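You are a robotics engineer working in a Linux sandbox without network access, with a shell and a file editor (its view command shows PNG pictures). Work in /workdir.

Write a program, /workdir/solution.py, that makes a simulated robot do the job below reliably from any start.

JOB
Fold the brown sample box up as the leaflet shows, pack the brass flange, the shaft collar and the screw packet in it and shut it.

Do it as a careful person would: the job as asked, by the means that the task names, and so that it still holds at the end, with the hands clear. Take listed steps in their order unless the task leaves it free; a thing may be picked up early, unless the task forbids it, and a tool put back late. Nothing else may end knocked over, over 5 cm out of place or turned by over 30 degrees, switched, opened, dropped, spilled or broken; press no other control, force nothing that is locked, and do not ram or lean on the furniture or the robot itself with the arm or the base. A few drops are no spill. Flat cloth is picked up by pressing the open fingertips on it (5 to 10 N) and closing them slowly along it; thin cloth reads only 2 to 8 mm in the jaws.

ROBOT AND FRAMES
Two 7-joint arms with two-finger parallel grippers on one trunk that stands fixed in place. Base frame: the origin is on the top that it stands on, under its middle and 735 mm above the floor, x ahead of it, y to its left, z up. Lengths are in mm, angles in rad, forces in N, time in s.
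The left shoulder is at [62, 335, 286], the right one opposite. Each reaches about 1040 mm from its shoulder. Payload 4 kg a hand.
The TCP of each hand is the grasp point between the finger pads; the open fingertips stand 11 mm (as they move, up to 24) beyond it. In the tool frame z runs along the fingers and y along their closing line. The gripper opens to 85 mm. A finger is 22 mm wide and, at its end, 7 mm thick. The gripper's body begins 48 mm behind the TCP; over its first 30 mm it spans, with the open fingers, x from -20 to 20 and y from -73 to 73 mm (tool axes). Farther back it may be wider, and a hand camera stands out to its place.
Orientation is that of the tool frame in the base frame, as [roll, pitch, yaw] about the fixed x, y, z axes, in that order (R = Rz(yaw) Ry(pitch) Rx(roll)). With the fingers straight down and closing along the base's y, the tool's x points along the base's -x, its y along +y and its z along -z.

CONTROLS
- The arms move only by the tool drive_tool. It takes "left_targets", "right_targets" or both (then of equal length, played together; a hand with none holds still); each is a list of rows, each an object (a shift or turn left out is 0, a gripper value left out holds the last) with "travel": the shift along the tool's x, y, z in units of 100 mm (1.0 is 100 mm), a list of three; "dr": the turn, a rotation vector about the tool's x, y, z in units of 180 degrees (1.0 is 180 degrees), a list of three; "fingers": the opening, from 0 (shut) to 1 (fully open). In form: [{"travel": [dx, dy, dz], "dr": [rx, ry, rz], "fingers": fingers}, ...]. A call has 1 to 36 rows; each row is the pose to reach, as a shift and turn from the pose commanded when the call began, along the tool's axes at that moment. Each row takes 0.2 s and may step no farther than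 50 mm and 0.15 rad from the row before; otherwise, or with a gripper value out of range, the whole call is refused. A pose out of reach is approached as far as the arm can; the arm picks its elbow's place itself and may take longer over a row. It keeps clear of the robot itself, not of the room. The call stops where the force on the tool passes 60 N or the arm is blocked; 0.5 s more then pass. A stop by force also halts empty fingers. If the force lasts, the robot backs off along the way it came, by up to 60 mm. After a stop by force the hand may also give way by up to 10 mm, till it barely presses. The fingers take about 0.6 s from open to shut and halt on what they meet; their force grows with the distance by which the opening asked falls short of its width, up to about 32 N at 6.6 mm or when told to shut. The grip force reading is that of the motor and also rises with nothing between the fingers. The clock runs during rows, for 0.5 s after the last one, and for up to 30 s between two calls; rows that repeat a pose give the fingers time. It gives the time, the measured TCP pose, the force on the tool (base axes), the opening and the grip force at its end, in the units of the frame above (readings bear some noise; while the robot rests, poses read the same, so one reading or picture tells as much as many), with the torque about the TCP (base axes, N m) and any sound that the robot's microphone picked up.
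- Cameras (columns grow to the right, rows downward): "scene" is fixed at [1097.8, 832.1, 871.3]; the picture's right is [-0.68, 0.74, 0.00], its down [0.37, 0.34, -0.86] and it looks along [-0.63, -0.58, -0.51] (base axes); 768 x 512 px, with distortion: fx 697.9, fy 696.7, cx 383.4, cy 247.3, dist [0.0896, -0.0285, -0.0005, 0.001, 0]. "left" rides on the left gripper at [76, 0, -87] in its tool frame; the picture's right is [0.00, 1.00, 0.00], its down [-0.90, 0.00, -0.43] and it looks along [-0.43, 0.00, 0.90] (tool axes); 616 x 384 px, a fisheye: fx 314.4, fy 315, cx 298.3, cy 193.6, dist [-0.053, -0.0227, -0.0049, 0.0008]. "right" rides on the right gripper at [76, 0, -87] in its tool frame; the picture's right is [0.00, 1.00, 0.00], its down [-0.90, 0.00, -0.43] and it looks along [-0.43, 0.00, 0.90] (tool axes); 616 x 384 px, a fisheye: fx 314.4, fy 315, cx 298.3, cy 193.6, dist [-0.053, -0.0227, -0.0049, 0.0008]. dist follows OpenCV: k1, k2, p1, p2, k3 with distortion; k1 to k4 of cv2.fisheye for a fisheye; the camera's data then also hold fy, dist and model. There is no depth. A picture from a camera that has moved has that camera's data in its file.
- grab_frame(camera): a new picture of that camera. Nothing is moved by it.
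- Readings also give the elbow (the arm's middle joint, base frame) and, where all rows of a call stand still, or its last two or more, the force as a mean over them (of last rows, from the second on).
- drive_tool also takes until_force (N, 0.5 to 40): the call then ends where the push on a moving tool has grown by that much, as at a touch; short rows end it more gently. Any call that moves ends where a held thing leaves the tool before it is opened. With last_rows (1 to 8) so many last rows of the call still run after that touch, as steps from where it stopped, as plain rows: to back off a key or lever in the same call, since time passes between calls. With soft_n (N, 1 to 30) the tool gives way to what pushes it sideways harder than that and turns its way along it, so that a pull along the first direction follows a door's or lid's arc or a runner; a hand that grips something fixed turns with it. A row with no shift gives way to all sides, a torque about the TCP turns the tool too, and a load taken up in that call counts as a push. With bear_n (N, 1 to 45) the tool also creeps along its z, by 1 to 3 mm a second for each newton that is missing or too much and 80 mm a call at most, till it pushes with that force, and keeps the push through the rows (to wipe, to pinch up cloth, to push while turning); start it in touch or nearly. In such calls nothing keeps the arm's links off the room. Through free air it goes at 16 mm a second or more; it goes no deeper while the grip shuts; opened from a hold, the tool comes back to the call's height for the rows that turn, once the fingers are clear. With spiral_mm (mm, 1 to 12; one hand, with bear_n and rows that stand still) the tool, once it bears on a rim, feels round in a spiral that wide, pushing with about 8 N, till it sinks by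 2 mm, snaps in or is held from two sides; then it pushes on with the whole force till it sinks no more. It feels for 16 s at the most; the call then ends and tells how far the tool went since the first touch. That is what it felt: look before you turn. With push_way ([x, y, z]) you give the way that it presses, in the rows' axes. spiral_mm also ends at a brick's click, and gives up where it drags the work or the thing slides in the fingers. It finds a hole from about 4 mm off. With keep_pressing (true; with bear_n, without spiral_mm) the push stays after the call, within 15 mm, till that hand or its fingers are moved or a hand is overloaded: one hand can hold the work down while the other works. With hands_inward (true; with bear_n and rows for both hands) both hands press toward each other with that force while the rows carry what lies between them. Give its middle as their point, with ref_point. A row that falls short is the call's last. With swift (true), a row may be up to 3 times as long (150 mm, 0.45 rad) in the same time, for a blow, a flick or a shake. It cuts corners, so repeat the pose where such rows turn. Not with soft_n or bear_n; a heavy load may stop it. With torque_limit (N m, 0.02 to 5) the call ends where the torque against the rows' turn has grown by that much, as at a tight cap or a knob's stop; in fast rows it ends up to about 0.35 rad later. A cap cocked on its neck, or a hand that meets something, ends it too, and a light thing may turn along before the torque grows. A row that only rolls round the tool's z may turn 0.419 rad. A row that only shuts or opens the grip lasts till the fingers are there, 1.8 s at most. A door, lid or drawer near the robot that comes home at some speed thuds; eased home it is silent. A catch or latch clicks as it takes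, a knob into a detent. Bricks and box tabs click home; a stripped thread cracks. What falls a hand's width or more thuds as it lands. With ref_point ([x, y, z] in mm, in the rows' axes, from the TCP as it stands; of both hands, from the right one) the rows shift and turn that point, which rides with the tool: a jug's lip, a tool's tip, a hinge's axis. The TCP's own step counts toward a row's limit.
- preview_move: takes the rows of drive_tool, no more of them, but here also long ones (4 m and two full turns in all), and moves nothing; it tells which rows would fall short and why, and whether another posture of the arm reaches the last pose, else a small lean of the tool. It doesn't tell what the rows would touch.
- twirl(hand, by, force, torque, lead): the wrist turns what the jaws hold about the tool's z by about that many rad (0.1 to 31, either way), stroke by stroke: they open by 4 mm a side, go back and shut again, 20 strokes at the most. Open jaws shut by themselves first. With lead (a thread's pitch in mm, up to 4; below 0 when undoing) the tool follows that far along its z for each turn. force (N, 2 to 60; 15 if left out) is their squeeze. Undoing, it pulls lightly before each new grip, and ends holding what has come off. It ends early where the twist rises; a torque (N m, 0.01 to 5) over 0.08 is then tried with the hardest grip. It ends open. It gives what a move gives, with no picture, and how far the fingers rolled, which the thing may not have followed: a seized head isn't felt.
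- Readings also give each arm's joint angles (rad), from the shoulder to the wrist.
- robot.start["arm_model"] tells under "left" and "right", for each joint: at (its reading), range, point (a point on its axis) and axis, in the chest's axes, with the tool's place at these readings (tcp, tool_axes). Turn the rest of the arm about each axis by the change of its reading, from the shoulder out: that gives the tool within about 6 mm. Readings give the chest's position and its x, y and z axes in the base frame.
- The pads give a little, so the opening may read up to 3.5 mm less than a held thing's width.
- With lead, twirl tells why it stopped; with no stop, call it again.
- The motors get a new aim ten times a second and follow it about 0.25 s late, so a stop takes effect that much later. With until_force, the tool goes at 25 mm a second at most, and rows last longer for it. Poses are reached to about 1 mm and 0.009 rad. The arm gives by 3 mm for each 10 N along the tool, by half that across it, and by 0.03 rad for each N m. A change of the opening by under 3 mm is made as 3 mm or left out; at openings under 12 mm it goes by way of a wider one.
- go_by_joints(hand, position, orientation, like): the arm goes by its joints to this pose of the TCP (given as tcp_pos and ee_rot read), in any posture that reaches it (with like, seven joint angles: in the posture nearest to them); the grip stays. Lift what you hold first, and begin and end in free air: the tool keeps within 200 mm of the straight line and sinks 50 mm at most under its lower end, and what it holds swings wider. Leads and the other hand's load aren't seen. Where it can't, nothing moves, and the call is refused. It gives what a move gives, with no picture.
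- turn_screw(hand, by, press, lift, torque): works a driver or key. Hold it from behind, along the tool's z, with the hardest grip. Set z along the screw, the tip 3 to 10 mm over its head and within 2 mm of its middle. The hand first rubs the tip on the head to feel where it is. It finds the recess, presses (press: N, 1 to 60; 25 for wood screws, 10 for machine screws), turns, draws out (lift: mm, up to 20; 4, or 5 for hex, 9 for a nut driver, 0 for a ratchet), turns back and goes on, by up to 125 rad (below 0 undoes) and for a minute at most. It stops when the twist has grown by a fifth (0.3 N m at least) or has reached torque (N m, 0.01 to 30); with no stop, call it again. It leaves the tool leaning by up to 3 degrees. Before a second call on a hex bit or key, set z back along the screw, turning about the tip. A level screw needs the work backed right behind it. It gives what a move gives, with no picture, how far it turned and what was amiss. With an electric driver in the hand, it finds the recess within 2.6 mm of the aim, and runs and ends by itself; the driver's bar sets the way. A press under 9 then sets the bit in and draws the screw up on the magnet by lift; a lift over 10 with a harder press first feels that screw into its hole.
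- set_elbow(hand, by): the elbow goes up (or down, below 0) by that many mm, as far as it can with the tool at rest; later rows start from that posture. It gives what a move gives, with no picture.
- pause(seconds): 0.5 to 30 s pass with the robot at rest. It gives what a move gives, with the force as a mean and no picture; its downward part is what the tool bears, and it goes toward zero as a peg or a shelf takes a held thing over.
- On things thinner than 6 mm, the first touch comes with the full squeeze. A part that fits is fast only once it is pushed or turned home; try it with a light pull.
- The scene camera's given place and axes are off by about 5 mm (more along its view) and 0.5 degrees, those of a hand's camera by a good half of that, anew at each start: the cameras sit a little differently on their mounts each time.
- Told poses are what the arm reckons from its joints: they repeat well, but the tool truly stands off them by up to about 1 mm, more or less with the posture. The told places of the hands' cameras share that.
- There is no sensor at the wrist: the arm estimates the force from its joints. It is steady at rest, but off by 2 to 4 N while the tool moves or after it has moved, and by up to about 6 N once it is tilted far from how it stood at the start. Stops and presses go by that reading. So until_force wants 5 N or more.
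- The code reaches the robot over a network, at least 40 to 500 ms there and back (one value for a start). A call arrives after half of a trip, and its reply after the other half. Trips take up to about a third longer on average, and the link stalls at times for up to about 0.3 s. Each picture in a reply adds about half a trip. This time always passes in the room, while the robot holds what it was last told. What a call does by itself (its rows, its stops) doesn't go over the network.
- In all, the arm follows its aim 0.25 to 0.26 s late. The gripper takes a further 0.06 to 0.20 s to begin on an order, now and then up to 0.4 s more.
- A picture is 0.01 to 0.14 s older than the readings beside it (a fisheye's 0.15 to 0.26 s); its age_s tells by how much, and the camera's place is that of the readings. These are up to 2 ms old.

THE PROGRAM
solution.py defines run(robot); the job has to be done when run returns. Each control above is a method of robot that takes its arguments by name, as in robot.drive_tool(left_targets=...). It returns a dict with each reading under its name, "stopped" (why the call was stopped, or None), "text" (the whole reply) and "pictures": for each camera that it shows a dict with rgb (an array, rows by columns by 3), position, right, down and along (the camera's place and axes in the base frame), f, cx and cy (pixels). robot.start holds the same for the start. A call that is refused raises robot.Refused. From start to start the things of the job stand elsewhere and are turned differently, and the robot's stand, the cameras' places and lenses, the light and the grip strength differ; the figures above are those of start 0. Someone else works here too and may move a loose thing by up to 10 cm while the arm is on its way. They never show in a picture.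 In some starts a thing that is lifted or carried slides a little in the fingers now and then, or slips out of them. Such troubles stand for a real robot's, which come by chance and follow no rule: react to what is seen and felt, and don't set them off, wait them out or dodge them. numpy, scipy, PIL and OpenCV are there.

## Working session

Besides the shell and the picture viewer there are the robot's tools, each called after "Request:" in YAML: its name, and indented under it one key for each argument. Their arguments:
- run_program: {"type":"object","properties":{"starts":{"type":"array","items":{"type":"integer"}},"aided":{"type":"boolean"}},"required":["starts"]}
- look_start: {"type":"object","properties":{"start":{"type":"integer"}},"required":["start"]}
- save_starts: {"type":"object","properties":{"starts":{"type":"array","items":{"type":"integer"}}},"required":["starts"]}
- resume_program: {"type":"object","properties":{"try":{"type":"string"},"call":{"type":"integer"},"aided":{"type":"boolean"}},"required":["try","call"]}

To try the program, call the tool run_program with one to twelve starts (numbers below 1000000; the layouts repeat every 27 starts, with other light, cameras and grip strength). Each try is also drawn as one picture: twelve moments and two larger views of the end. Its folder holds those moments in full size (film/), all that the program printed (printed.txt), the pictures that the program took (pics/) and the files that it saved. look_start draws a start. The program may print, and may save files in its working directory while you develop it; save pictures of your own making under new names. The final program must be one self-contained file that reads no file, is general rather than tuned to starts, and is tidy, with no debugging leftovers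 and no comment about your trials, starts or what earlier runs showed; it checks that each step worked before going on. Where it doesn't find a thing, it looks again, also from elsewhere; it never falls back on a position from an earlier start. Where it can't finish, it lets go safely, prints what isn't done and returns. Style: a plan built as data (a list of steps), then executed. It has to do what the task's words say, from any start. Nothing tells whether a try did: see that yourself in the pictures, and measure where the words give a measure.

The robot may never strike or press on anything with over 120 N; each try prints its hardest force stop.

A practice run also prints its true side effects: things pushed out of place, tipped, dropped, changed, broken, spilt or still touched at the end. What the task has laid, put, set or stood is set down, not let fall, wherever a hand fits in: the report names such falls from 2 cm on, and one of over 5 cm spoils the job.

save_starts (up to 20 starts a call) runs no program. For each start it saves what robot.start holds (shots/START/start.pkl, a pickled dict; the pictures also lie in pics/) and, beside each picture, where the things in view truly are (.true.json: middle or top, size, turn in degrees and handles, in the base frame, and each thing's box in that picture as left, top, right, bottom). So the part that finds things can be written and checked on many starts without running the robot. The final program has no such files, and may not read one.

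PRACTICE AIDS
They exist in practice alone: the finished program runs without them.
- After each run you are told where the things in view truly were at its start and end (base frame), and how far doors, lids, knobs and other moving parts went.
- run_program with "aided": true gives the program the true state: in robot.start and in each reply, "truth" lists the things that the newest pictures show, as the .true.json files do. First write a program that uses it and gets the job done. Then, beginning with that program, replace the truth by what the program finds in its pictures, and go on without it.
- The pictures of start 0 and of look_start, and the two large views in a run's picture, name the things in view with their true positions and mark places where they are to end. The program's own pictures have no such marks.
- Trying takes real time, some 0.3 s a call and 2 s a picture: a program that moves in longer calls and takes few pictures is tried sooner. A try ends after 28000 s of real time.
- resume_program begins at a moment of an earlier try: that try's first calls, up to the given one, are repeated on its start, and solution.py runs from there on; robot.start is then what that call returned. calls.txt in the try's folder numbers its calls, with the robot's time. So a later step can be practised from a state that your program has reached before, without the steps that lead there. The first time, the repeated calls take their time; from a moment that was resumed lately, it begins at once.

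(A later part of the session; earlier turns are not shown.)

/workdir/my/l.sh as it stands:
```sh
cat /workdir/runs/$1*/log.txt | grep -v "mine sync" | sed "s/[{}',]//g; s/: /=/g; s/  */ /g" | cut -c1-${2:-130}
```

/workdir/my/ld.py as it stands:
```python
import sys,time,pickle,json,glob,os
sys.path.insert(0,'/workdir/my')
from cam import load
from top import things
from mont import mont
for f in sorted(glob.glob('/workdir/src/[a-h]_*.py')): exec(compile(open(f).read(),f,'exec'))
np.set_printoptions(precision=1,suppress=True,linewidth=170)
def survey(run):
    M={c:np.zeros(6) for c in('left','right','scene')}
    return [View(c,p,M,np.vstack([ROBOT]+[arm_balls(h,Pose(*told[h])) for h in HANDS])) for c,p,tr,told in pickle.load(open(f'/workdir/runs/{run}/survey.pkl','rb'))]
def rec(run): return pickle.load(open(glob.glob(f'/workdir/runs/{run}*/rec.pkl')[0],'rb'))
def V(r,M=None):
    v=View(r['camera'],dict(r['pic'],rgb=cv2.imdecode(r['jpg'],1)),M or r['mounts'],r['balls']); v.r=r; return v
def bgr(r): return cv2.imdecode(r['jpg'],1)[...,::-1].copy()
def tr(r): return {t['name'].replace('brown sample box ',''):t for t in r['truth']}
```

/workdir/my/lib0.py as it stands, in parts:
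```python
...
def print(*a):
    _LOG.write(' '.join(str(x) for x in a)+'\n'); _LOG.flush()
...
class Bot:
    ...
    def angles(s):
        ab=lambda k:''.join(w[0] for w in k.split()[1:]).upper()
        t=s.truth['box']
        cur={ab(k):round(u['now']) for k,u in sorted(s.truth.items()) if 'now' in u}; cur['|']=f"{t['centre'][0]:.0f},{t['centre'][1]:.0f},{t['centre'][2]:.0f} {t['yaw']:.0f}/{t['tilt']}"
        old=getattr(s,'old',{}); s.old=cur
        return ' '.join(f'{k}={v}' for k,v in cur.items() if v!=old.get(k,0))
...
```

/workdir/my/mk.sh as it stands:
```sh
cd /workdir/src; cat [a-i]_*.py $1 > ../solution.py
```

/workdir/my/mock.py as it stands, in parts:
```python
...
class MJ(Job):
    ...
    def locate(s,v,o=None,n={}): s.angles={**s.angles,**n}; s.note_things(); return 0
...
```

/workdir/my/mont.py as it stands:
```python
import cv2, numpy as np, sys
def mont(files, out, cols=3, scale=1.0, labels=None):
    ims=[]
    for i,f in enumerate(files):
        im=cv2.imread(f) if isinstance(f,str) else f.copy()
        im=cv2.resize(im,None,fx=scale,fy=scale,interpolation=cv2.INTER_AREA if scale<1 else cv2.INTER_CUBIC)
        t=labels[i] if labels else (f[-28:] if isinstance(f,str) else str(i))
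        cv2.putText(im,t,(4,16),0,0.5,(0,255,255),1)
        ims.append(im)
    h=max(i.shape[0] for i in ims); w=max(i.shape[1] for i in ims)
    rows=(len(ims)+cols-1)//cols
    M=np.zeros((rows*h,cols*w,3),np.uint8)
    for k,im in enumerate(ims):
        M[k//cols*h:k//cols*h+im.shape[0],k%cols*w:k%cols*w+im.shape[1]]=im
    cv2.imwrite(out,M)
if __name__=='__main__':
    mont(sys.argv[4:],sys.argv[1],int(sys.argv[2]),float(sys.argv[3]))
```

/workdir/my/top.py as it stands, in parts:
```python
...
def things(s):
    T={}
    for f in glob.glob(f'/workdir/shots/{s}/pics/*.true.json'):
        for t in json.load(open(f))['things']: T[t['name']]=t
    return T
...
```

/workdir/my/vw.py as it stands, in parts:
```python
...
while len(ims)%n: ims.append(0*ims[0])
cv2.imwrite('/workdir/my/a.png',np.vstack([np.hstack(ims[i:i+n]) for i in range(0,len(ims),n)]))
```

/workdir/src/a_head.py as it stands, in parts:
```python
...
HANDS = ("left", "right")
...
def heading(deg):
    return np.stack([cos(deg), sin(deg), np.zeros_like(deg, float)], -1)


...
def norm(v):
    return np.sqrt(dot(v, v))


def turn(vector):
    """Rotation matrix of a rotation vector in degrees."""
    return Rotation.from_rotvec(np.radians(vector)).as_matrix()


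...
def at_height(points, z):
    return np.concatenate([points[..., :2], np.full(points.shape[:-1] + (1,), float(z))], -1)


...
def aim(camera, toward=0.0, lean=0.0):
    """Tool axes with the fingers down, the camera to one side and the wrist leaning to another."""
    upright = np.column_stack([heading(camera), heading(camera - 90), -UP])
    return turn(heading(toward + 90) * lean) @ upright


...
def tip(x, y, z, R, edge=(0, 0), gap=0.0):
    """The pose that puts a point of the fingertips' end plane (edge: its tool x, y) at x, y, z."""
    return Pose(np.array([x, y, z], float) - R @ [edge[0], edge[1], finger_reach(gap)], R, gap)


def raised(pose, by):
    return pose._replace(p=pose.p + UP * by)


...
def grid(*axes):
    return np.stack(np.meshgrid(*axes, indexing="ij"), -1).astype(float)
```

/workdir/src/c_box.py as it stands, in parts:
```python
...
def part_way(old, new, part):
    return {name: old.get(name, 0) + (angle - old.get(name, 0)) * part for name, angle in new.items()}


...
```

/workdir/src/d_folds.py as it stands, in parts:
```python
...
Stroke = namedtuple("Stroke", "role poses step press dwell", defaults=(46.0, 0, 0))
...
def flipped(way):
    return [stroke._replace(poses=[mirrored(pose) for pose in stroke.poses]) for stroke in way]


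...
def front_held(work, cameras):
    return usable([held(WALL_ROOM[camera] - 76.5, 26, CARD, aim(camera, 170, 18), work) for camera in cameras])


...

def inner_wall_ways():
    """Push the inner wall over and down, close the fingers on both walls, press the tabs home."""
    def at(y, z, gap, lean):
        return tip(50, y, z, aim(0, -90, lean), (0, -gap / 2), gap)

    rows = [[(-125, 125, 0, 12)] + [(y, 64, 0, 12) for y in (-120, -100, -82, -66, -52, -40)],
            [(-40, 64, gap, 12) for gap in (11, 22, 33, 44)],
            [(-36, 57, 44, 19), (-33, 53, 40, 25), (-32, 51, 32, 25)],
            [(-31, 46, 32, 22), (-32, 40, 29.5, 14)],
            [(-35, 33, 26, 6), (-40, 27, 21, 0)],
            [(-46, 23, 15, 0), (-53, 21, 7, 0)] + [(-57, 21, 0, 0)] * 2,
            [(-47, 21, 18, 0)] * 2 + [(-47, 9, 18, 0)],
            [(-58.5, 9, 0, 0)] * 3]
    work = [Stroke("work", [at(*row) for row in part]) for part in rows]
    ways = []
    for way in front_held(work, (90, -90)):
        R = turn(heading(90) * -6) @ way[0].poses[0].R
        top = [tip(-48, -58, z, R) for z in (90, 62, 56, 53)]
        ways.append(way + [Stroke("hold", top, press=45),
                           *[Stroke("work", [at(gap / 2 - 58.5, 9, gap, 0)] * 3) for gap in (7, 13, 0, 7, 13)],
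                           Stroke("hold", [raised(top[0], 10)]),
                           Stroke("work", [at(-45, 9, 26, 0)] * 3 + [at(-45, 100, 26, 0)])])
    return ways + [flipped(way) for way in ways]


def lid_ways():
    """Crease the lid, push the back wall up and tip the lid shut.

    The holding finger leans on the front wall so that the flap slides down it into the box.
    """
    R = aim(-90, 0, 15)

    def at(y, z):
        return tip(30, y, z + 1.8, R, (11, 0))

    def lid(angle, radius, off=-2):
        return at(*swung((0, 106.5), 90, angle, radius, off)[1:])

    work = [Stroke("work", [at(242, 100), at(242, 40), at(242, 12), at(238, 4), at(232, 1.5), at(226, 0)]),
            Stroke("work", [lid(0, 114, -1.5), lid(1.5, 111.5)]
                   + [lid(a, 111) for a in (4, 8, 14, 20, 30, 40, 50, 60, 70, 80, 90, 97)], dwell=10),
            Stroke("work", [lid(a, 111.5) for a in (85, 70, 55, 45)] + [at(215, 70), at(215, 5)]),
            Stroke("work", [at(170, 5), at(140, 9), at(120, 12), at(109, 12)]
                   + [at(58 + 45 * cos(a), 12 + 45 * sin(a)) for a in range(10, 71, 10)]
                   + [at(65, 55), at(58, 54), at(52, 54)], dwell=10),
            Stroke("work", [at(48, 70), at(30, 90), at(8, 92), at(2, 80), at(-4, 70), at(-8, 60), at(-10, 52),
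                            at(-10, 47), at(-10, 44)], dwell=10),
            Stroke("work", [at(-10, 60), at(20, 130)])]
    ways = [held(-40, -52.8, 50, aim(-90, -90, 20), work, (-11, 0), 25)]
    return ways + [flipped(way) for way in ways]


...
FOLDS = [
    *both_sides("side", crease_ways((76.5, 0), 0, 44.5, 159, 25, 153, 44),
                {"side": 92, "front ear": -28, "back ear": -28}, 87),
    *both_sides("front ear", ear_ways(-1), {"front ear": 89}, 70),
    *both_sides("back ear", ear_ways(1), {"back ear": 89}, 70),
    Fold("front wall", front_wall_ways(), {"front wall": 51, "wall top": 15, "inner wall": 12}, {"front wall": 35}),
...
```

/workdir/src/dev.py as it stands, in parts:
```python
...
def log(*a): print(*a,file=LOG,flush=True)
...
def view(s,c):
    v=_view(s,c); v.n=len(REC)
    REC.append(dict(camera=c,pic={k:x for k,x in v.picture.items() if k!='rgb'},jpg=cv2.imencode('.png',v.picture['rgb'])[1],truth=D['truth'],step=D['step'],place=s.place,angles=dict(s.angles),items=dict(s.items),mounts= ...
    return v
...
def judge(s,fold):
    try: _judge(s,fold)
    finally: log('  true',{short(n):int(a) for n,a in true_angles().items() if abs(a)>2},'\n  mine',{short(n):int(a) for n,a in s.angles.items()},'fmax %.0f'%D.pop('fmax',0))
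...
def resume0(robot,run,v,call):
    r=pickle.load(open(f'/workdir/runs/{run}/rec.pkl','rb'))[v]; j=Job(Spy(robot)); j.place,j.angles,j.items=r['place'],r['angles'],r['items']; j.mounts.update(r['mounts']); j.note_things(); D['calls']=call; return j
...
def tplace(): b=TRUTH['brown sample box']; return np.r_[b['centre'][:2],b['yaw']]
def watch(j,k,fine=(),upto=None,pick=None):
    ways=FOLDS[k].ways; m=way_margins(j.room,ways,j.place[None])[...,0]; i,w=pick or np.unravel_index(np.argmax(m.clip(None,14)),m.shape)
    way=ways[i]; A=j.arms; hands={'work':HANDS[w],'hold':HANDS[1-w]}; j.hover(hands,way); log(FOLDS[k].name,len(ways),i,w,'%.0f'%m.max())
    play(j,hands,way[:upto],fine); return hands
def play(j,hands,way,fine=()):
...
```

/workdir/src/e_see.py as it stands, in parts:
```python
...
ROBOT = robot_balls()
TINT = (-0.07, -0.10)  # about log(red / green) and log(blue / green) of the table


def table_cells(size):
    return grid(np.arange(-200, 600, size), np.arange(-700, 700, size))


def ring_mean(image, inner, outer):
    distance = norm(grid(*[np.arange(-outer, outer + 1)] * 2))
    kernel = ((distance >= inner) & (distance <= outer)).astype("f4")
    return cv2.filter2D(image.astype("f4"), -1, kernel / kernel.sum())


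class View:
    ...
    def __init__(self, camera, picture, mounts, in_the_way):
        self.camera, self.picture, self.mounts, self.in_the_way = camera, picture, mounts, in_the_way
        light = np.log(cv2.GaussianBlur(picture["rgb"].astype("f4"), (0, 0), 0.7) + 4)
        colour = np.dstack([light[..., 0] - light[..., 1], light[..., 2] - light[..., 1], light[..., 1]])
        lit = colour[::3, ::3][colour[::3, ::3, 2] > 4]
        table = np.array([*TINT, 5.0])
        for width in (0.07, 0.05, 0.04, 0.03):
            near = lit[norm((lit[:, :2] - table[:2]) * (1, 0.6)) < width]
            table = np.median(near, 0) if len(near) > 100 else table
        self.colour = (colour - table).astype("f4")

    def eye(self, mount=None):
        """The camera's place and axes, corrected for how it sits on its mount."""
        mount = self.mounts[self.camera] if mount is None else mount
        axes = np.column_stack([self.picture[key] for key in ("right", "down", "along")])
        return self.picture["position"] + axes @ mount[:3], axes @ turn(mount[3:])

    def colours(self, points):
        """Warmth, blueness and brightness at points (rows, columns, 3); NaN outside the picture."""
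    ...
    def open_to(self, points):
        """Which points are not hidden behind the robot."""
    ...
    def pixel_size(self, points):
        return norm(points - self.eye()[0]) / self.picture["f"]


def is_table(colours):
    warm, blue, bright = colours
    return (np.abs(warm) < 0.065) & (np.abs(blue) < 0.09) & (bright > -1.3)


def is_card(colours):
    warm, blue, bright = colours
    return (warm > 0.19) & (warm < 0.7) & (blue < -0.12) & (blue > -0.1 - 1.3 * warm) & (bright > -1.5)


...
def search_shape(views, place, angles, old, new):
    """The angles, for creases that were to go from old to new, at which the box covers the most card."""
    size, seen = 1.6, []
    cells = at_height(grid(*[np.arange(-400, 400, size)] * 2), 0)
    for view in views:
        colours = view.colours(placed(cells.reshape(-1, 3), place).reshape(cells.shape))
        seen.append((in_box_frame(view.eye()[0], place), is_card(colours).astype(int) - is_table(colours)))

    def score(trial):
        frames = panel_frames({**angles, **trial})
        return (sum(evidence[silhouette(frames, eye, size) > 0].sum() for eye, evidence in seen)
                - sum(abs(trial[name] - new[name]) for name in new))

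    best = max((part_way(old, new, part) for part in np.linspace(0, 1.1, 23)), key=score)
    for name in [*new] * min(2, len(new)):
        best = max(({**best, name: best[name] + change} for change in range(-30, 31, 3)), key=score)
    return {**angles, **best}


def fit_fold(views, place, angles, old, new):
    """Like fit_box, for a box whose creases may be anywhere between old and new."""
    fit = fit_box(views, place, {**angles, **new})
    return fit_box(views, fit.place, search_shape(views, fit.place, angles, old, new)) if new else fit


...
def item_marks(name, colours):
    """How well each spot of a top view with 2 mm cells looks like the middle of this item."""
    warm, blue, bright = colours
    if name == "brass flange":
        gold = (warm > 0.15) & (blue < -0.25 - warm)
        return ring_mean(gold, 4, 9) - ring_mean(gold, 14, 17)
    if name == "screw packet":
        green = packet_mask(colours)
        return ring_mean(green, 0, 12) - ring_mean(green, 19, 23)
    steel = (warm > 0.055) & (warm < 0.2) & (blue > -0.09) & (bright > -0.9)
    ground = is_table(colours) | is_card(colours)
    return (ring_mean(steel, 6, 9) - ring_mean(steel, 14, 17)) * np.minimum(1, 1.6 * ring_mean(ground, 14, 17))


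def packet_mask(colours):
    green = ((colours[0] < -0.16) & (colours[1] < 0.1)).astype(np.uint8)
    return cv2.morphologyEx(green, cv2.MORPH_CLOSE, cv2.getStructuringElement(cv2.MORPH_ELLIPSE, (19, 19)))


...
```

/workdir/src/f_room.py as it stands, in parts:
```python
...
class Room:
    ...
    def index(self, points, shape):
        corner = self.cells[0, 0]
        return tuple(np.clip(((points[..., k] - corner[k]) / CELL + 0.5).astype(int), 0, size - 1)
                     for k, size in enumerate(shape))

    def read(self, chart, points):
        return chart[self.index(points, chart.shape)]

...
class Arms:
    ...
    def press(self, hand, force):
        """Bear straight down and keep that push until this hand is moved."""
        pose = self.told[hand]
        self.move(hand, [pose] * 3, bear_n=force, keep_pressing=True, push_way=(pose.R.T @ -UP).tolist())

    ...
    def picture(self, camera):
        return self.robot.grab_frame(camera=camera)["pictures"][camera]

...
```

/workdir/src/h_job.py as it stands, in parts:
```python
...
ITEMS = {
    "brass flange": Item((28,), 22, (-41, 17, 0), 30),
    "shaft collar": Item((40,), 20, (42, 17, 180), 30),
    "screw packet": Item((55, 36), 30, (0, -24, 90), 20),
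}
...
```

```bash
cd /workdir; python - <<'E'
p='src/d_folds.py'; s=open(p).read()
old=s[s.index('def inner_wall_ways():'):s.index('def lid_ways')]
new='''def inner_wall_ways():
    """Push the inner wall over and down and close the fingers on both walls.

    The other hand then presses on top, while the fingers work the tabs to and fro over their slots.
    """
    def at(y, z, gap, lean=0):
        """y, z: the inner fingertip."""
        return tip(50, y, z, aim(0, -90, lean), (0, -gap / 2), gap)

    def pinch(gap, z=9):
        return [at(gap / 2 - 58.5, z, gap)] * 3

    over = [[(-125, 125, 0, 25)] + [(y, 64, 0, 25) for y in (-120, -100, -82, -64, -47)],
            [(-47, 64, gap, 25) for gap in (14, 28, 42, 56)],
            [(-46, 61, 52, 29), (-44, 58, 45, 30), (-39, 55, 37, 30), (-32, 51, 32, 25)],
            [(-31, 46, 32, 22), (-32, 40, 29.5, 14)],
            [(-35, 33, 26, 6), (-40, 27, 21, 0)]]
    work = [Stroke("work", [at(*row) for row in part]) for part in over]
    work += [Stroke("work", [at(-46, 23, 15), at(-53, 21, 7), *pinch(0, 21)]),
             Stroke("work", [at(-47, 21, 18)] * 2 + [at(-47, 9, 18)]),
             Stroke("work", pinch(0))]
    feeling = [Stroke("work", pinch(13) * 2),
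               Stroke("work", [at(y, 9, 16) for y in np.linspace(-50, -57, 14)]),
               *[Stroke("work", pinch(gap)) for gap in (0, 12, 0, 14)]]
    ways = []
    for way in front_held(work, (90, -90)):
        R = turn(heading(90) * -6) @ way[0].poses[0].R
        top = [tip(-48, -58, z, R) for z in (90, 62, 56, 53)]
        ways.append([*way, Stroke("hold", top, press=45), *feeling, Stroke("hold", [raised(top[0], 10)]),
                     Stroke("work", [*pinch(26), *pinch(26, 100)])])
    return ways + [flipped(way) for way in ways]


'''
s=s.replace(old,new).replace('44.5, 159, 25','44.5, 161, 25'); open(p,'w').write(s)
p='src/f_room.py'; s=open(p).read()
s=s.replace("[pose] * 3, bear_n=force","[pose] * 6, bear_n=force"); open(p,'w').write(s)
E
cat > src/x1.py <<'E'
@saving
def run(robot):
    j=resume0(robot,'055_start24',37,203); j.angles.update(FOLDS[6].angles); j.locate([j.view(h) for h in HANDS])
    hands=watch(j,7,upto=9,pick=(3,0)); w=FOLDS[7].ways[3]; play(j,hands,[w[-1],w[9]]); 
    try: j.judge(7)
    except Exception as e: log(e)
    j.place=tplace()
    watch(j,7,pick=(3,0))
E
sh my/mk.sh "dev.py x1.py"
```

```text
(no output)
```

Request:
resume_program:
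  try: "055_start24"
  call: 203
  aided: true

```text
start 24: the program ran to its end; ended at 557 s after 68 calls; force stops 0; side effects: sample box front is still touched; sample box inner is still touched; sample box left side is still touched; picture: runs/062_start24/film.png
truly, at the start (base frame, mm): brown sample box middle [193.0, 45.0, 2.0], turned 78.0 degrees; brass flange middle [331.0, -127.0, 9.0], turned -163.0 degrees; brown sample box inside top [191.0, 46.0, 3.0], turned 78.0 degrees; shaft collar middle [108.0, -179.0, 9.0], turned -173.0 degrees; screw packet middle [186.0, 287.0, 9.0], turned -5.0 degrees; brown sample box right front ear middle [298.0, 124.0, 2.0], turned to -0.0 degrees (shut 90.0, open 0.0); brown sample box inner wall middle [325.0, 17.0, 2.0], turned to 0.0 degrees (shut 90.0, open 0.0); brown sample box left front ear middle [257.0, -70.0, 2.0], turned to -0.0 degrees (shut 90.0, open 0.0); brown sample box wall top middle [300.0, 22.0, 2.0], turned to -0.0 degrees (shut 90.0, open 0.0); brown sample box front wall middle [275.0, 28.0, 2.0], turned to -0.0 degrees (shut 90.0, open 0.0); brown sample box right side middle [213.0, 142.0, 2.0], turned to -0.0 degrees (shut 90.0, open 0.0); brown sample box left side middle [172.0, -52.0, 2.0], turned to -0.0 degrees (shut 90.0, open 0.0)
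truly, at the end (base frame, mm): brown sample box middle [270.0, -51.0, 60.0], turned 154.0 degrees; brass flange middle [340.0, -340.0, 9.0], turned 166.0 degrees; brown sample box inside top [269.0, -52.0, 61.0], turned 154.0 degrees; screw packet middle [186.0, 287.0, 9.0], turned -5.0 degrees; brown sample box left front ear middle [323.0, -13.0, 107.0], turned to 89.5 degrees (shut 90.0, open 0.0); brown sample box right side middle [199.0, -18.0, 46.0], turned to 89.8 degrees (shut 90.0, open 0.0); brown sample box wall top middle [274.0, 10.0, 107.0], turned to 40.7 degrees (shut 90.0, open 0.0); brown sample box left side middle [323.0, -78.0, 115.0], turned to 87.2 degrees (shut 90.0, open 0.0); brown sample box inner wall middle [277.0, -2.0, 90.0], turned to 116.4 degrees (shut 90.0, open 0.0); brown sample box front wall middle [285.0, 9.0, 85.0], turned to 89.3 degrees (shut 90.0, open 0.0); brown sample box right back ear middle [196.0, -82.0, 53.0], turned to 88.5 degrees (shut 90.0, open 0.0); brown sample box left back ear middle [278.0, -122.0, 100.0], turned to 88.7 degrees (shut 90.0, open 0.0); brown sample box back wall middle [236.0, -127.0, 54.0], turned to 1.1 degrees (shut 90.0, open 0.0); brown sample box right lid wing middle [131.0, -167.0, 11.0], turned to 1.5 degrees (shut 90.0, open 0.0); brown sample box lid middle [203.0, -199.0, 51.0], turned to 0.8 degrees (shut 90.0, open 0.0); brown sample box left lid wing middle [274.0, -236.0, 90.0], turned to 0.1 degrees (shut 90.0, open 0.0)
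truly, parts that move: brown sample box right front ear turns from 90 (shut) to 0 (open) degrees: -0 at the start, -0 to 93.2 on the way, 89.6 at the end; brown sample box inner wall turns from 90 (shut) to 0 (open) degrees: 0 at the start, 0 to 130.4 on the way, 116.4 at the end; brown sample box left front ear turns from 90 (shut) to 0 (open) degrees: -0 at the start, -0 to 93 on the way, 89.5 at the end; brown sample box wall top turns from 90 (shut) to 0 (open) degrees: -0 at the start, -16.2 to 57.9 on the way, 40.7 at the end; brown sample box front wall turns from 90 (shut) to 0 (open) degrees: -0 at the start, -0 to 90.8 on the way, 89.3 at the end; brown sample box right side turns from 90 (shut) to 0 (open) degrees: -0 at the start, -0 to 92 on the way, 89.8 at the end; brown sample box left side turns from 90 (shut) to 0 (open) degrees: -0 at the start, -0 to 92 on the way, 87.2 at the end; brown sample box right back ear turns from 90 (shut) to 0 (open) degrees: 89.2 at the start, 88.5 to 89.2 on the way, 88.5 at the end
```

```bash
cd /workdir; sh my/l.sh 062 100
```

```text
 loc 205 v1 [256.5 -61.1 161.5] err [-0.5 -0.1 -0.5] moved 2.2 294/0/0.23
inner wall 4 3 0 26
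 pressed [12.9 25.6 2.8] [-5.7 0.6 31.1] 
#212 s1w v2 [-50 -47 65] F [ 1 -5 1] o0 iw=37 rs=90 rbe=89 wt=15 rfe=90 lfe=90 fw=91 lbe=89 ls=92 |=
#214 s2w v3 [-50 -71 54] F [1 0 5] o57 iw=42 wt=14 fw=90
#216 s3w v4 [-50 -48 45] F [ 0 -7 3] o33 iw=60 wt=34 rfe=92 lfe=92 fw=91
#218 s4w v5 [-50 -48 39] F [ 0 -6 8] o29 iw=74 wt=40 rfe=93 lfe=93
#220 s5w v6 [-50 -52 30] F [ 0 -5 10] o20 iw=109 |=[257 -61 161]
#222 s6w v7 [-50 -57 26] F [ 1 -1 9] o11 iw=127 wt=47 rfe=90 lfe=90
#224 s7w v8 [-49 -55 10] F [1 1 4] o18 wt=40 fw=90
#226 s8w v9 [-49 -58 9] F [1 2 2] o9 iw=123 wt=56 fw=91 |=[257 -61 162]
#228 s0w v10 [-50 -59 100] F [-1 -1 0] o26 iw=72 rs=90 rbe=89 wt=27 rfe=89 lfe=89 fw=52 lbe=89 ls=92
#230 s1h v11 [12 27 89] F [ 3 0 -1] o0 
 true iw=71 rs=90 rbe=89 wt=26 rfe=89 lfe=88 fw=52 lbe=89 ls=92 
 mine rs=89 rfe=91 rbe=91 ls=93 lfe=90 lbe=90 fw=50 wt=14 iw=11 fmax 32
NoneType object has no attribute folds
inner wall 4 3 0 26
 pressed [13. 26.3 2.8] [-2.5 0.8 32.3] 
#236 s1w v12 [-49 -46 64] F [ 1 -1 2] o0 iw=73 rs=90 rbe=89 wt=27 rfe=89 lfe=89 fw=58 lbe=89 ls=92 |
#238 s2w v13 [-49 -72 52] F [1 0 1] o57 iw=71 lfe=88 fw=41
#240 s3w v14 [-51 -51 52] F [ 3 -10 17] o47 iw=98 wt=-16 lfe=89 fw=76
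#242 s4w v15 [-51 -49 45] F [ 2 -5 16] o47 iw=104 wt=-7 fw=77
#244 s5w v16 [-51 -52 32] F [ 0 -1 6] o46 iw=114 wt=9 fw=76
#246 s6w v17 [-51 -52 31] F [ 0 8 12] o45 fw=75
#248 s7w v18 [-52 -51 23] F [ 2 4 22] o45 iw=117 rs=91 wt=6 rfe=91 fw=76
#250 s8w v19 [-52 -51 22] F [ 2 8 18] o45 iw=121 wt=3 rfe=89 fw=77
#252 s9h v20 [12 27 89] F [ 2 -1 0] o0 iw=124 wt=0 fw=79 |=[258 -59 162]
 pressed [ 47.9 -61.8 50. ] [-2.4 -5.7 44.1] iw=126 rs=91 rbe=89 wt=2 rfe=89 lfe=89 fw=82 lbe=89 ls=
#257 s11w v22 [-52 -57 17] F [-1 -1 10] o44 iw=130 rs=92 fw=84 |=[258 -56 162]
#259 s12w v23 [-50 -65 9] F [-2 0 1] o18 iw=128 wt=41 rfe=90 lfe=90 fw=91 rlw=1 |=[255 -43 155]
#261 s13w v24 [-49 -62 9] F [-1 -6 2] o12 iw=123 wt=56 |=[252 -49 155]
#263 s14w v25 [-49 -60 9] F [-1 -2 1] o14 iw=122 wt=55 |=[249 -46 152]
#265 s15w v26 [-49 -61 9] F [-1 -4 1] o11 iw=121 wt=58 |=[251 -49 156]
#267 s16w v27 [-49 -59 9] F [ 2 -1 0] o15 iw=122 wt=54 |=[249 -46 152]
#269 s17h v28 [ 48 -56 66] F [ 0 1 -2] o0 wt=50 fw=90 |=[255 -58 162]
#271 s18w v29 [-50 -59 101] F [ 0 -1 -1] o26 iw=116 rs=90 rbe=88 wt=41 fw=89 bw=1 ls=87 l=1 rlw=2 |=
```

```bash
cd /workdir; python - <<'E'
p='src/d_folds.py'; s=open(p).read()
s=s.replace("for gap in (14, 28, 42, 56)]","for gap in (14, 28, 42, 48)]").replace("[(-46, 61, 52, 29), (-44, 58, 45, 30), (-39, 55, 37, 30), (-32, 51, 32, 25)]","[(-45, 60, 45, 28), (-39, 55, 37, 30), (-32, 51, 32, 25)]")
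open(p,'w').write(s)
E
ls runs/*/survey.pkl runs/*/rec.pkl | sed 's/runs.//; s/_start/_/; s/.pkl//' | tr '\n' ' '; cat my/mock.py | cut -c1-240; cat my/t9.py | cut -c1-200
```

```text
044_19/survey 044_2/survey 045_12/survey 045_23/survey 045_26/survey 045_3/survey 048_24/rec 050_24/rec 051_24/rec 052_24/rec 053_0/rec 053_1/rec 053_24/rec 053_3/rec 053_5/rec 053_9/rec 054_24/rec 055_24/rec 056_24/rec 057_24/rec 058_24/rec 059_24/rec 060_24/rec 061_24/rec 062_24/rec import sys; ARGS=sys.argv[1:]; sys.argv=sys.argv[:1]
exec(open('/workdir/my/t5.py').read())
class Mock:
    class Refused(Exception): pass
    def __init__(s,n):
        s.start=pickle.load(open(f'/workdir/shots/{n}/start.pkl','rb')); s.r=dict(s.start); s.calls=s.rows=s.pics=0; s.width=None
    def out(s): s.calls+=1; return dict(s.r,text='',stopped=None)
    def drive_tool(s,**k):
        for h in HANDS:
            if h+'_targets' in k:
                R=Rotation.from_euler('xyz',s.r[h+'_ee_rot']).as_matrix(); p=np.array(s.r[h+'_tcp_pos']); t=k[h+'_targets'][-1]; s.rows+=len(k[h+'_targets'])
                p=p+R@np.array(t['travel'])*100; R=R@turn(np.array(t['dr'])*180)
                s.r[h+'_tcp_pos']=p; s.r[h+'_ee_rot']=Rotation.from_matrix(R).as_euler('xyz'); s.r[h+'_opening']=max(t['fingers']*85,s.width or 0)
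                w=wrist_of(Pose(p,R,0)); s.r[h+'_elbow']=w-FOREARM*forearm_of(h,w)[0]; s.r[h+'_joint angles']=[0,.3,0,1,0,1,0]
        return s.out()
    def pause(s,**k): return s.out()
    set_elbow=pause
class MJ(Job):
    def view(s,c): s.arms.robot.pics+=1
    def survey(s):
        s.overview(0); T=things(s.n); b=T['brown sample box']; s.place=np.array([*b['centre'][:2],b['yaw']]); r=fake_room(s.n); s.room.__dict__.update(r.__dict__)
        for n in ITEMS: s.items[n]=np.array([*T[n]['centre'][:2],T[n]['yaw']-90 if 'packet' in n else 0])
        s.note_things()
    def calibrate(s): s.look_round(1); s.look_round(0)
    def lay_out(s):
        f=f'/tmp/plan{s.n}.pkl'
        if os.path.exists(f): s.planner=pickle.load(open(f,'rb')); s.planner.room=s.room
        else:
            Job.lay_out(s); s.planner.room=None; pickle.dump(s.planner,open(f,'wb')); s.planner.room=s.room
    def locate(s,v,o=None,n={}): s.angles={**s.angles,**n}; s.note_things(); return 0
    def find(s,n,v=()):
        if s.tg is not None and s.tg[1]: s.items[n]=s.tg[0]
        if s.tg is not None: s.tg[1]=True
        s.note_things(); return s.items[n]
    def transfer(s,n,g,a,b,fl):
        print(f' <{n[6:9]} {g.hand[0]} lean{np.degrees(np.arccos(-g.pose.R[2,2])):.0f} {b[:2].astype(int) if not fl else "box"}>',end=''); s.arms.robot.width=g.width; s.tg=[b,False]
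        try: Job.transfer(s,n,g,a,b,fl)
        finally: s.arms.robot.width=None; s.tg=None
    def slide(s,sl): print(' slide',sl.places[-1].astype(int),end=''); Job.slide(s,sl)
    def drag(s,sl): print(' drag',end=''); Job.drag(s,sl)
search_box=lambda v,a,around,*r: np.array(around)
for n in map(int,ARGS):
    t=time.time(); m=Mock(n); j=MJ(m); j.n=n; j.tg=None; print(n,end=':')
    for name,f,*a in PLAN:
        try: getattr(j,f.__name__)(*a)
        except Trouble as e: print(' !!',name,e,end=''); break
    print(' |',m.calls,m.rows,m.pics,'%.0fs'%(time.time()-t),flush=True)
exec(open('/workdir/my/ld.py').read())
def sh(a): return ' '.join(''.join(w[0] for w in n.split())+'=%.0f'%x for n,x in a.items() if abs(x)>2)
before=[{}]
for f in FOLDS: before.append({**before[-1],**f.angles})
for run,v,k in [('048',22,0),('048',29,1),('048',33,2),('048',39,3),('048',43,4),('048',49,5),('050',2,2),('050',6,3),('050',10,4),('051',10,6),('052',49,7)]:
    R=rec(run); views=[V(R[v]),V(R[v+1])]; T={**tr(R[v]),**tr(R[v+1])}; true={n:t['now'] for n,t in T.items() if 'now' in t}
    b=T['brown sample box']; place=np.r_[b['centre'][:2],b['yaw']]+[2,-2,1]
    t=time.time(); f=fit_fold(views,place,{n:a for n,a in true.items() if abs(a)>2},before[k],FOLDS[k].angles)
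    print(run,v,FOLDS[k].name,'true',sh({n:true.get(n,0) for n in FOLDS[k].angles}),'%.1fs'%(time.time()-t),'->',len(f.found),len(f.missed),sh({n:f.angles[n] for n in FOLDS[k].angles}))
```

```bash
cd /workdir; cat > my/t10.py <<'E'
exec(open('/workdir/my/ld.py').read())
def sets():
    for f in sorted(glob.glob('/workdir/runs/04[45]*/survey.pkl')):
        run=f.split('/')[-2]; yield run,survey(run)[-4:] if 0 else [v for v in survey(run) if v.camera!='scene'],things(int(run.split('start')[1]))
    for f in sorted(glob.glob('/workdir/runs/*/rec.pkl')):
        run=f.split('/')[-2]
        if int(run[:3]) in RUNS:
            R=[r for r in rec(run) if r['step'].startswith('find the')][:4]
            if R: yield run,[V(r) for r in R],{k:v for r in R for k,v in tr(r).items()}
RUNS=[53]
if __name__=='__main__':
  tiles=[]
  for run,views,T in sets():
    out=run+' n=%d'%len(views)
    for name in ITEMS:
        cells=at_height(table_cells(2),8 if name=='brass flange' else 15); total,weights=0,1e-9
        for view in views:
            top=view.colours(cells); visible=np.kron(view.open_to(cells[::4,::4]),np.ones((4,4)))[:cells.shape[0],:cells.shape[1]]
            w=(ring_mean(visible*np.isfinite(top[0]),0,10)>.8)/view.pixel_size(cells)**3; total,weights=total+w*item_marks(name,top),weights+w
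        m=cv2.GaussianBlur(total/weights,(0,0),1.5)
        if name not in T: out+=f' | {name[6:9]} ?'; continue
        near=norm(cells[...,:2]-T[name]['centre'][:2])<25; b=np.unravel_index(np.argmax(m*~near),m.shape)
        who=[n[6:9] for n in ITEMS if n in T and norm(cells[b][:2]-T[n]['centre'][:2])<70]
        out+=f' | {name[6:9]} {m[near].max():.2f} false {m[b]:.2f} {cells[b][:2].astype(int)} {who}'
    print(out)
E
python my/t10.py
```

```text
Traceback (most recent call last):
  File "/workdir/my/t10.py", line 13, in <module>
    for run,views,T in sets():
                       ~~~~^^
  File "/workdir/my/t10.py", line 4, in sets
    run=f.split('/')[-2]; yield run,survey(run)[-4:] if 0 else [v for v in survey(run) if v.camera!='scene'],things(int(run.split('start')[1]))
                                                                           ~~~~~~^^^^^
  File "<string>", line 10, in survey
EOFError: Ran out of input
```

```bash
cd /workdir; ls -la runs/*/survey.pkl; sed -i "s/        run=f.split('\/')\[-2\]; yield run,survey/        if os.path.getsize(f)<1000: continue\n        run=f.split('\/')[-2]; yield run,survey/" my/t10.py; python my/t10.py
```

```text
-rw-r--r-- 1 agent agent  710249 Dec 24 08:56 runs/044_start19/survey.pkl
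-rw-r--r-- 1 agent agent  710249 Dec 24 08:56 runs/044_start2/survey.pkl
-rw-r--r-- 1 agent agent 4029588 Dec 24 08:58 runs/045_start12/survey.pkl
-rw-r--r-- 1 agent agent 4031888 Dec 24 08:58 runs/045_start23/survey.pkl
-rw-r--r-- 1 agent agent 4032324 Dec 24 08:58 runs/045_start26/survey.pkl
-rw-r--r-- 1 agent agent 4032153 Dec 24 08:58 runs/045_start3/survey.pklTraceback (most recent call last):
  File "/workdir/my/t10.py", line 14, in <module>
    for run,views,T in sets():
                       ~~~~^^
  File "/workdir/my/t10.py", line 5, in sets
    run=f.split('/')[-2]; yield run,survey(run)[-4:] if 0 else [v for v in survey(run) if v.camera!='scene'],things(int(run.split('start')[1]))
                                                                           ~~~~~~^^^^^
  File "<string>", line 10, in survey
EOFError: Ran out of input
```

```bash
cd /workdir; sed -i "s/04\[45\]\*/045*/" my/t10.py; python my/t10.py
```

```text
045_start12 n=4 | fla 0.78 false 0.16 [208  -2] ['fla'] | col 0.77 false 0.44 [  24 -462] ['pac'] | pac 0.40 false 0.32 [  46 -474] ['pac']
045_start23 n=4 | fla 0.77 false 0.15 [ 198 -306] ['fla'] | col 0.78 false 0.44 [-64 166] [] | pac 0.68 false 0.43 [134 230] ['pac']
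045_start26 n=4 | fla 0.44 false 0.22 [ 24 132] ['fla'] | col 0.58 false 0.44 [ 532 -126] [] | pac 0.58 false 0.40 [ 146 -190] ['pac']
045_start3 n=4 | fla 0.84 false 0.13 [ 180 -126] ['fla'] | col 0.86 false 0.50 [232 214] ['pac'] | pac 0.60 false 0.30 [262 214] ['pac']
053_start0 n=4 | fla 0.73 false 0.18 [ 112 -208] ['fla'] | col 0.38 false 0.61 [ 54 248] ['pac'] | pac 0.87 false 0.55 [ 84 246] ['pac']
053_start1 n=4 | fla 0.85 false 0.19 [ 148 -206] ['fla'] | col 0.88 false 0.51 [-38 430] [] | pac 0.85 false 0.44 [244 318] ['pac']
053_start24 n=4 | fla 0.79 false 0.11 [ 332 -152] ['fla'] | col 0.89 false 0.46 [182 290] ['pac'] | pac 0.54 false 0.36 [210 280] ['pac']
053_start3 n=4 | fla 0.85 false 0.12 [ 180 -126] ['fla'] | col 0.83 false 0.50 [230 216] ['pac'] | pac 0.61 false 0.33 [262 214] ['pac']
053_start5 n=4 | fla 0.76 false 0.12 [ 278 -190] ['fla'] | col 0.82 false 0.45 [220 204] ['pac'] | pac 0.57 false 0.32 [250 204] ['pac']
053_start9 n=4 | fla 0.89 false 0.23 [130 -68] ['fla'] | col 0.69 false 0.49 [-122  698] [] | pac 0.76 false 0.38 [266 298] ['pac']
```

```bash
cd /workdir; cat > my/t11.py <<'E'
__name__='x'
exec(open('/workdir/my/t10.py').read())
rows=[]
for run,views,T in sets():
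    row=[]
    for name,z in (('shaft collar',17),('screw packet',17)):
        c=T[name]['centre']; cells=at_height(grid(np.arange(-45,45,1.)+c[0],np.arange(-45,45,1.)+c[1]),z)
        for v in views:
            w,b,l=v.colours(cells); im=np.nan_to_num(np.dstack([np.exp(l+b),np.exp(l),np.exp(l+w)])*150).clip(0,255)
            im=(im*(0.5+0.5*v.open_to(cells)[...,None])).astype('u1'); row.append(im)
    row=np.hstack(row); cv2.putText(row,run[9:],(2,14),0,.5,(0,255,255),1); rows.append(row)
cv2.imwrite('/workdir/my/a.png',np.hstack([np.vstack(rows[:5]),np.vstack(rows[5:10])]))
E
python my/t11.py
```

```text
(no output)
```

View /workdir/my/a.png

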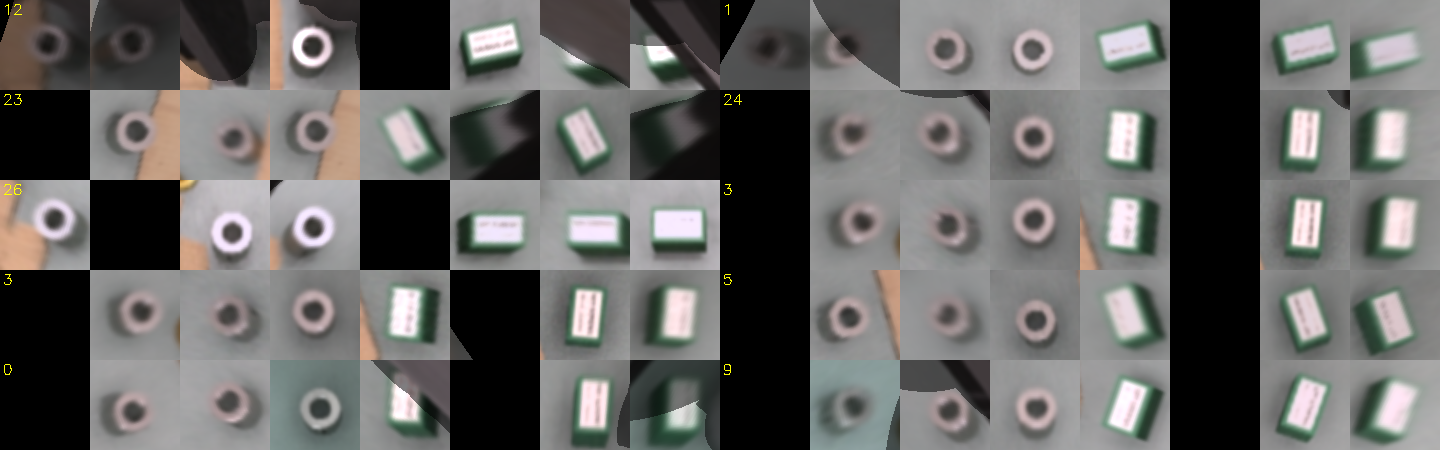

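```bash
cd /workdir; cat > my/t12.py <<'E'
__name__='x'
exec(open('/workdir/my/t10.py').read())
ZONE=at_height(grid(np.arange(0,281,10),np.arange(-550,551,10)),0)
def est(v):
    c=v.colours(ZONE); ok=v.open_to(ZONE)&np.isfinite(c[0]); 
    light=np.log(cv2.GaussianBlur(v.picture["rgb"].astype("f4"),(0,0),.7)+4); raw=np.dstack([light[...,0]-light[...,1],light[...,2]-light[...,1],light[...,1]])
    off=(raw-v.colour)[0,0]; s=c[:,ok].T+off; s=s[(s[:,2]>3.7)&(s[:,0]<0.08)]
    return off,np.median(s,0),len(s)
np.set_printoptions(precision=2)
for run in('053_start0','053_start9','053_start1'):
    R=rec(run)
    for cam in HANDS:
        E=[est(V(r)) for r in R if r['camera']==cam]
        print(run,cam); print(' old',' '.join('%.0f/%.0f'%(e[0][0]*100,e[0][1]*100) for e in E[:14])); print(' new',' '.join('%.0f/%.0f/%.1f'%(e[1][0]*100,e[1][1]*100,e[1][2]) for e in E[:14]),'min n',min(e[2] for e in E))
E
python my/t12.py
```

```text
053_start0 left
 old -13/-5 -13/-5 -13/-5 -13/-5 -13/-5 -13/-5 -13/-5 -13/-5 -13/-5 -13/-5 -13/-5 -13/-5 -12/-4 -13/-5
 new -13/-5/5.0 -13/-4/5.1 -13/-4/5.1 -13/-4/5.0 -13/-4/5.0 -13/-4/5.1 -13/-4/5.0 -13/-5/4.9 -13/-5/4.8 -13/-5/4.8 -13/-5/4.8 -13/-5/5.0 -12/-5/5.0 -13/-5/4.8 min n 501
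053_start0 right
 old -14/-5 -1/-3 -13/-5 -14/-6 -14/-5 -1/-3 -14/-6 -14/-5 -13/-5 -13/-5 -2/-3 -13/-6 -13/-6 -14/-6
 new -13/-5/5.1 -14/-6/5.1 -14/-5/5.1 -13/-5/5.1 -13/-5/5.2 -14/-6/4.9 -13/-5/5.1 -14/-5/5.0 -14/-5/5.0 -13/-5/5.2 -14/-6/5.0 -13/-5/5.1 -13/-5/5.0 -14/-6/5.0 min n 430
053_start9 left
 old -7/-9 -8/-9 -8/-9 -8/-8 -8/-9 -7/-9 -8/-9 -8/-9 -8/-9 -8/-9 -8/-9 -8/-9 -8/-9 -8/-9
 new -7/-9/5.1 -8/-8/5.1 -8/-9/5.0 -8/-8/5.1 -8/-9/5.0 -7/-9/5.1 -8/-9/5.0 -8/-9/5.0 -8/-9/5.0 -8/-9/5.0 -7/-8/5.1 -7/-8/5.1 -7/-9/5.1 -7/-9/5.0 min n 435
053_start9 right
 old -1/-6 -13/-7 -13/-7 -13/-7 -13/-7 -13/-7 -13/-7 -13/-7 -13/-7 -13/-6 -13/-7 -13/-7 -13/-7 -13/-7
 new -13/-6/5.0 -13/-7/5.1 -13/-7/5.0 -13/-7/5.2 -13/-7/5.1 -13/-7/5.1 -13/-7/5.0 -13/-7/5.0 -13/-7/4.9 -13/-7/5.1 -13/-7/5.0 -13/-7/5.1 -13/-7/5.1 -13/-7/5.1 min n 455
053_start1 left
 old -3/-8 -3/-8 -3/-8 -3/-8 -3/-8 -3/-8 -3/-8 -3/-8 -3/-8 -3/-8 -3/-8 -3/-8
 new -3/-8/5.2 -4/-8/5.2 -3/-8/5.3 -4/-8/5.3 -3/-8/5.3 -3/-9/5.1 -3/-9/5.0 -4/-8/5.2 -3/-8/5.2 -3/-8/5.3 -3/-8/5.3 -3/-8/5.3 min n 378
053_start1 right
 old -6/-7 -6/-7 -6/-7 -6/-7 -6/-7 -6/-7 -7/-7 -6/-7 -6/-7 -6/-7 -6/-7 -6/-7 -6/-7 -7/-7
 new -6/-7/5.3 -6/-7/5.2 -6/-7/5.3 -6/-7/5.2 -7/-7/5.3 -7/-7/5.2 -7/-7/5.2 -6/-7/5.2 -6/-7/5.2 -6/-8/5.2 -6/-8/5.1 -6/-7/5.2 -6/-7/5.2 -6/-7/5.2 min n 310
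```

```bash
cd /workdir; python - <<'E'
p='src/e_see.py'; s=open(p).read()
s=s.replace('''TINT = (-0.07, -0.10)  # about log(red / green) and log(blue / green) of the table
''','''NEAR_TABLE = at_height(grid(np.arange(0, 281, 10), np.arange(-550, 551, 10)), 0)
PALE_GREEN = (-0.08, -0.07, 5.1)  # about log(red / green), log(blue / green) and log(green) of the table
''')
old=s[s.index('        colour = np.dstack([light'):s.index('    def eye(self')]
new='''        self.colour = np.dstack([light[..., 0] - light[..., 1], light[..., 2] - light[..., 1], light[..., 1]])
        spots = self.colours(NEAR_TABLE)[:, self.open_to(NEAR_TABLE)].T
        bare = spots[(spots[:, 0] < 0.12) & (spots[:, 2] > 3.7)]
        self.colour -= np.median(bare, 0) if len(bare) > 50 else np.float32(PALE_GREEN)

'''
s=s.replace(old,new)
old=s[s.index('    best = max((part_way'):s.index('    return {**angles, **best}')]
new='''    first = next(iter(new))
    best = max(({**part_way(old, new, other), first: part_way(old, new, part)[first]}
                for part in np.linspace(0, 1.1, 23) for other in ((0, 0.4, 0.7, 1, 1.3, 1.6) if len(new) > 1 else (1,))),
               key=score)
    for name in [*new] * min(2, len(new)):
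        best = max(({**best, name: best[name] + change} for change in range(-30, 31, 3)), key=score)
'''
s=s.replace(old,new)
old=s[s.index('    steel = (warm > 0.055)'):s.index('def packet_mask')]
new='''    steel = (warm > -0.03) & (warm < 0.2) & (blue > -0.09) & ~(is_table(colours) & (bright < 0.25))
    bright = np.nan_to_num(bright)
    bore = (ring_mean(bright, 6, 9) - ring_mean(bright, 0, 3)) / 0.4
    ground = 1.6 * ring_mean(is_table(colours) | is_card(colours), 14, 17)
    return (ring_mean(steel, 6, 9) - ring_mean(steel, 14, 17)) * bore.clip(0, 1) * ground.clip(0, 1)


'''
s=s.replace(old,new); open(p,'w').write(s)
E
python my/t10.py
cat > my/t9.py <<'E'
exec(open('/workdir/my/ld.py').read())
def sh(a): return ' '.join(''.join(w[0] for w in n.split())+'=%.0f'%x for n,x in a.items() if abs(x)>2)
before=[{}]
for f in FOLDS: before.append({**before[-1],**f.angles})
import re
cases=[]
for run in ('053_start1','053_start3','053_start9','053_start0','053_start24'):
    L=open(glob.glob(f'/workdir/runs/{run}/log.txt')[0]).read().split('\n')
    for a,b in zip(L,L[1:]):
        if b.startswith('  true') and a.startswith('  loc'): cases.append((run,int(re.search(r'v(\d+)',a)[1])-1))
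for run,v in cases:
    R=rec(run); views=[V(R[v]),V(R[v+1])]; T={**tr(R[v]),**tr(R[v+1])}; true={n:t['now'] for n,t in T.items() if 'now' in t}; A=R[v]['angles']
    if 'side' not in R[v]['step']: continue
    k=min((0,1),key=lambda k:A.get(FOLDS[k].name,0)-true.get(FOLDS[k].name,0))
    t=time.time(); f=fit_fold(views,R[v]['place'],A,{},FOLDS[k].angles)
    print(run,v,'true',sh({n:true.get(n,0) for n in FOLDS[k].angles}),'%.1fs'%(time.time()-t),'->',len(f.found),len(f.missed),sh({n:f.angles[n] for n in FOLDS[k].angles}))
E
python my/t9.py
```

```text
045_start12 n=4 | fla 0.77 false 0.17 [208  -2] ['fla'] | col 0.75 false 0.23 [ 200 -386] [] | pac 0.92 false 0.48 [  30 -488] ['pac']
045_start23 n=4 | fla 0.77 false 0.15 [ 198 -306] ['fla'] | col 0.72 false 0.10 [-52 500] [] | pac 0.68 false 0.43 [134 230] ['pac']
045_start26 n=4 | fla 0.44 false 0.22 [ 24 132] ['fla'] | col 0.52 false 0.16 [ 346 -208] [] | pac 0.58 false 0.40 [ 146 -190] ['pac']
045_start3 n=4 | fla 0.84 false 0.13 [ 180 -126] ['fla'] | col 0.75 false 0.10 [-90 454] [] | pac 0.60 false 0.30 [262 214] ['pac']
053_start0 n=4 | fla 0.77 false 0.16 [ 112 -208] ['fla'] | col 0.73 false 0.09 [-56 494] [] | pac 0.87 false 0.50 [ 84 246] ['pac']
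053_start1 n=4 | fla 0.85 false 0.19 [ 148 -206] ['fla'] | col 0.81 false 0.14 [ 100 -418] [] | pac 0.84 false 0.44 [244 318] ['pac']
053_start24 n=4 | fla 0.79 false 0.11 [ 332 -152] ['fla'] | col 0.81 false 0.14 [362 664] [] | pac 0.54 false 0.36 [210 280] ['pac']
053_start3 n=4 | fla 0.84 false 0.12 [ 180 -126] ['fla'] | col 0.70 false 0.11 [368 392] [] | pac 0.61 false 0.33 [262 214] ['pac']
053_start5 n=4 | fla 0.76 false 0.12 [ 278 -190] ['fla'] | col 0.76 false 0.18 [ 112 -414] [] | pac 0.57 false 0.31 [250 204] ['pac']
053_start9 n=4 | fla 0.89 false 0.23 [130 -68] ['fla'] | col 0.81 false 0.12 [310 698] [] | pac 0.76 false 0.38 [266 298] ['pac']
053_start1 16 true rs=94 rfe=-36 rbe=-37 0.6s -> 256 1 rs=94 rfe=-38 rbe=-36
053_start1 23 true ls=96 lfe=-44 lbe=-44 0.7s -> 202 10 ls=98 lfe=-45 lbe=-45
053_start1 27 true ls=96 lfe=-44 lbe=-44 0.7s -> 213 9 ls=97 lfe=-48 lbe=-45
053_start3 14 true ls=90 lfe=-24 lbe=-24 0.5s -> 233 3 ls=91 lfe=-24 lbe=-24
053_start3 21 true rs=95 rfe=-43 rbe=-43 0.8s -> 220 0 rs=95 rfe=-44 rbe=-43
053_start3 25 true rs=95 rfe=-43 rbe=-43 0.7s -> 238 0 rs=97 rfe=-44 rbe=-43
053_start9 16 true ls=90 lfe=-23 lbe=-23 0.6s -> 199 3 ls=90 lfe=-22 lbe=-24
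053_start9 23 true rs=95 rfe=-42 rbe=-42 0.7s -> 134 3 rs=95 rfe=-45 rbe=-41
053_start9 27 true rs=95 rfe=-42 rbe=-42 0.7s -> 134 2 rs=94 rfe=-45 rbe=-42
053_start0 14 true ls=93 lfe=-35 lbe=-35 0.7s -> 199 2 ls=92 lfe=-36 lbe=-34
053_start0 19 true  0.7s -> 193 2 
053_start24 14 true rs=90 rfe=-22 rbe=-22 0.5s -> 291 2 rs=89 rfe=-22 rbe=-22
053_start24 21 true ls=95 lfe=-42 lbe=-42 0.9s -> 270 1 ls=95 lfe=-43 lbe=-43
```

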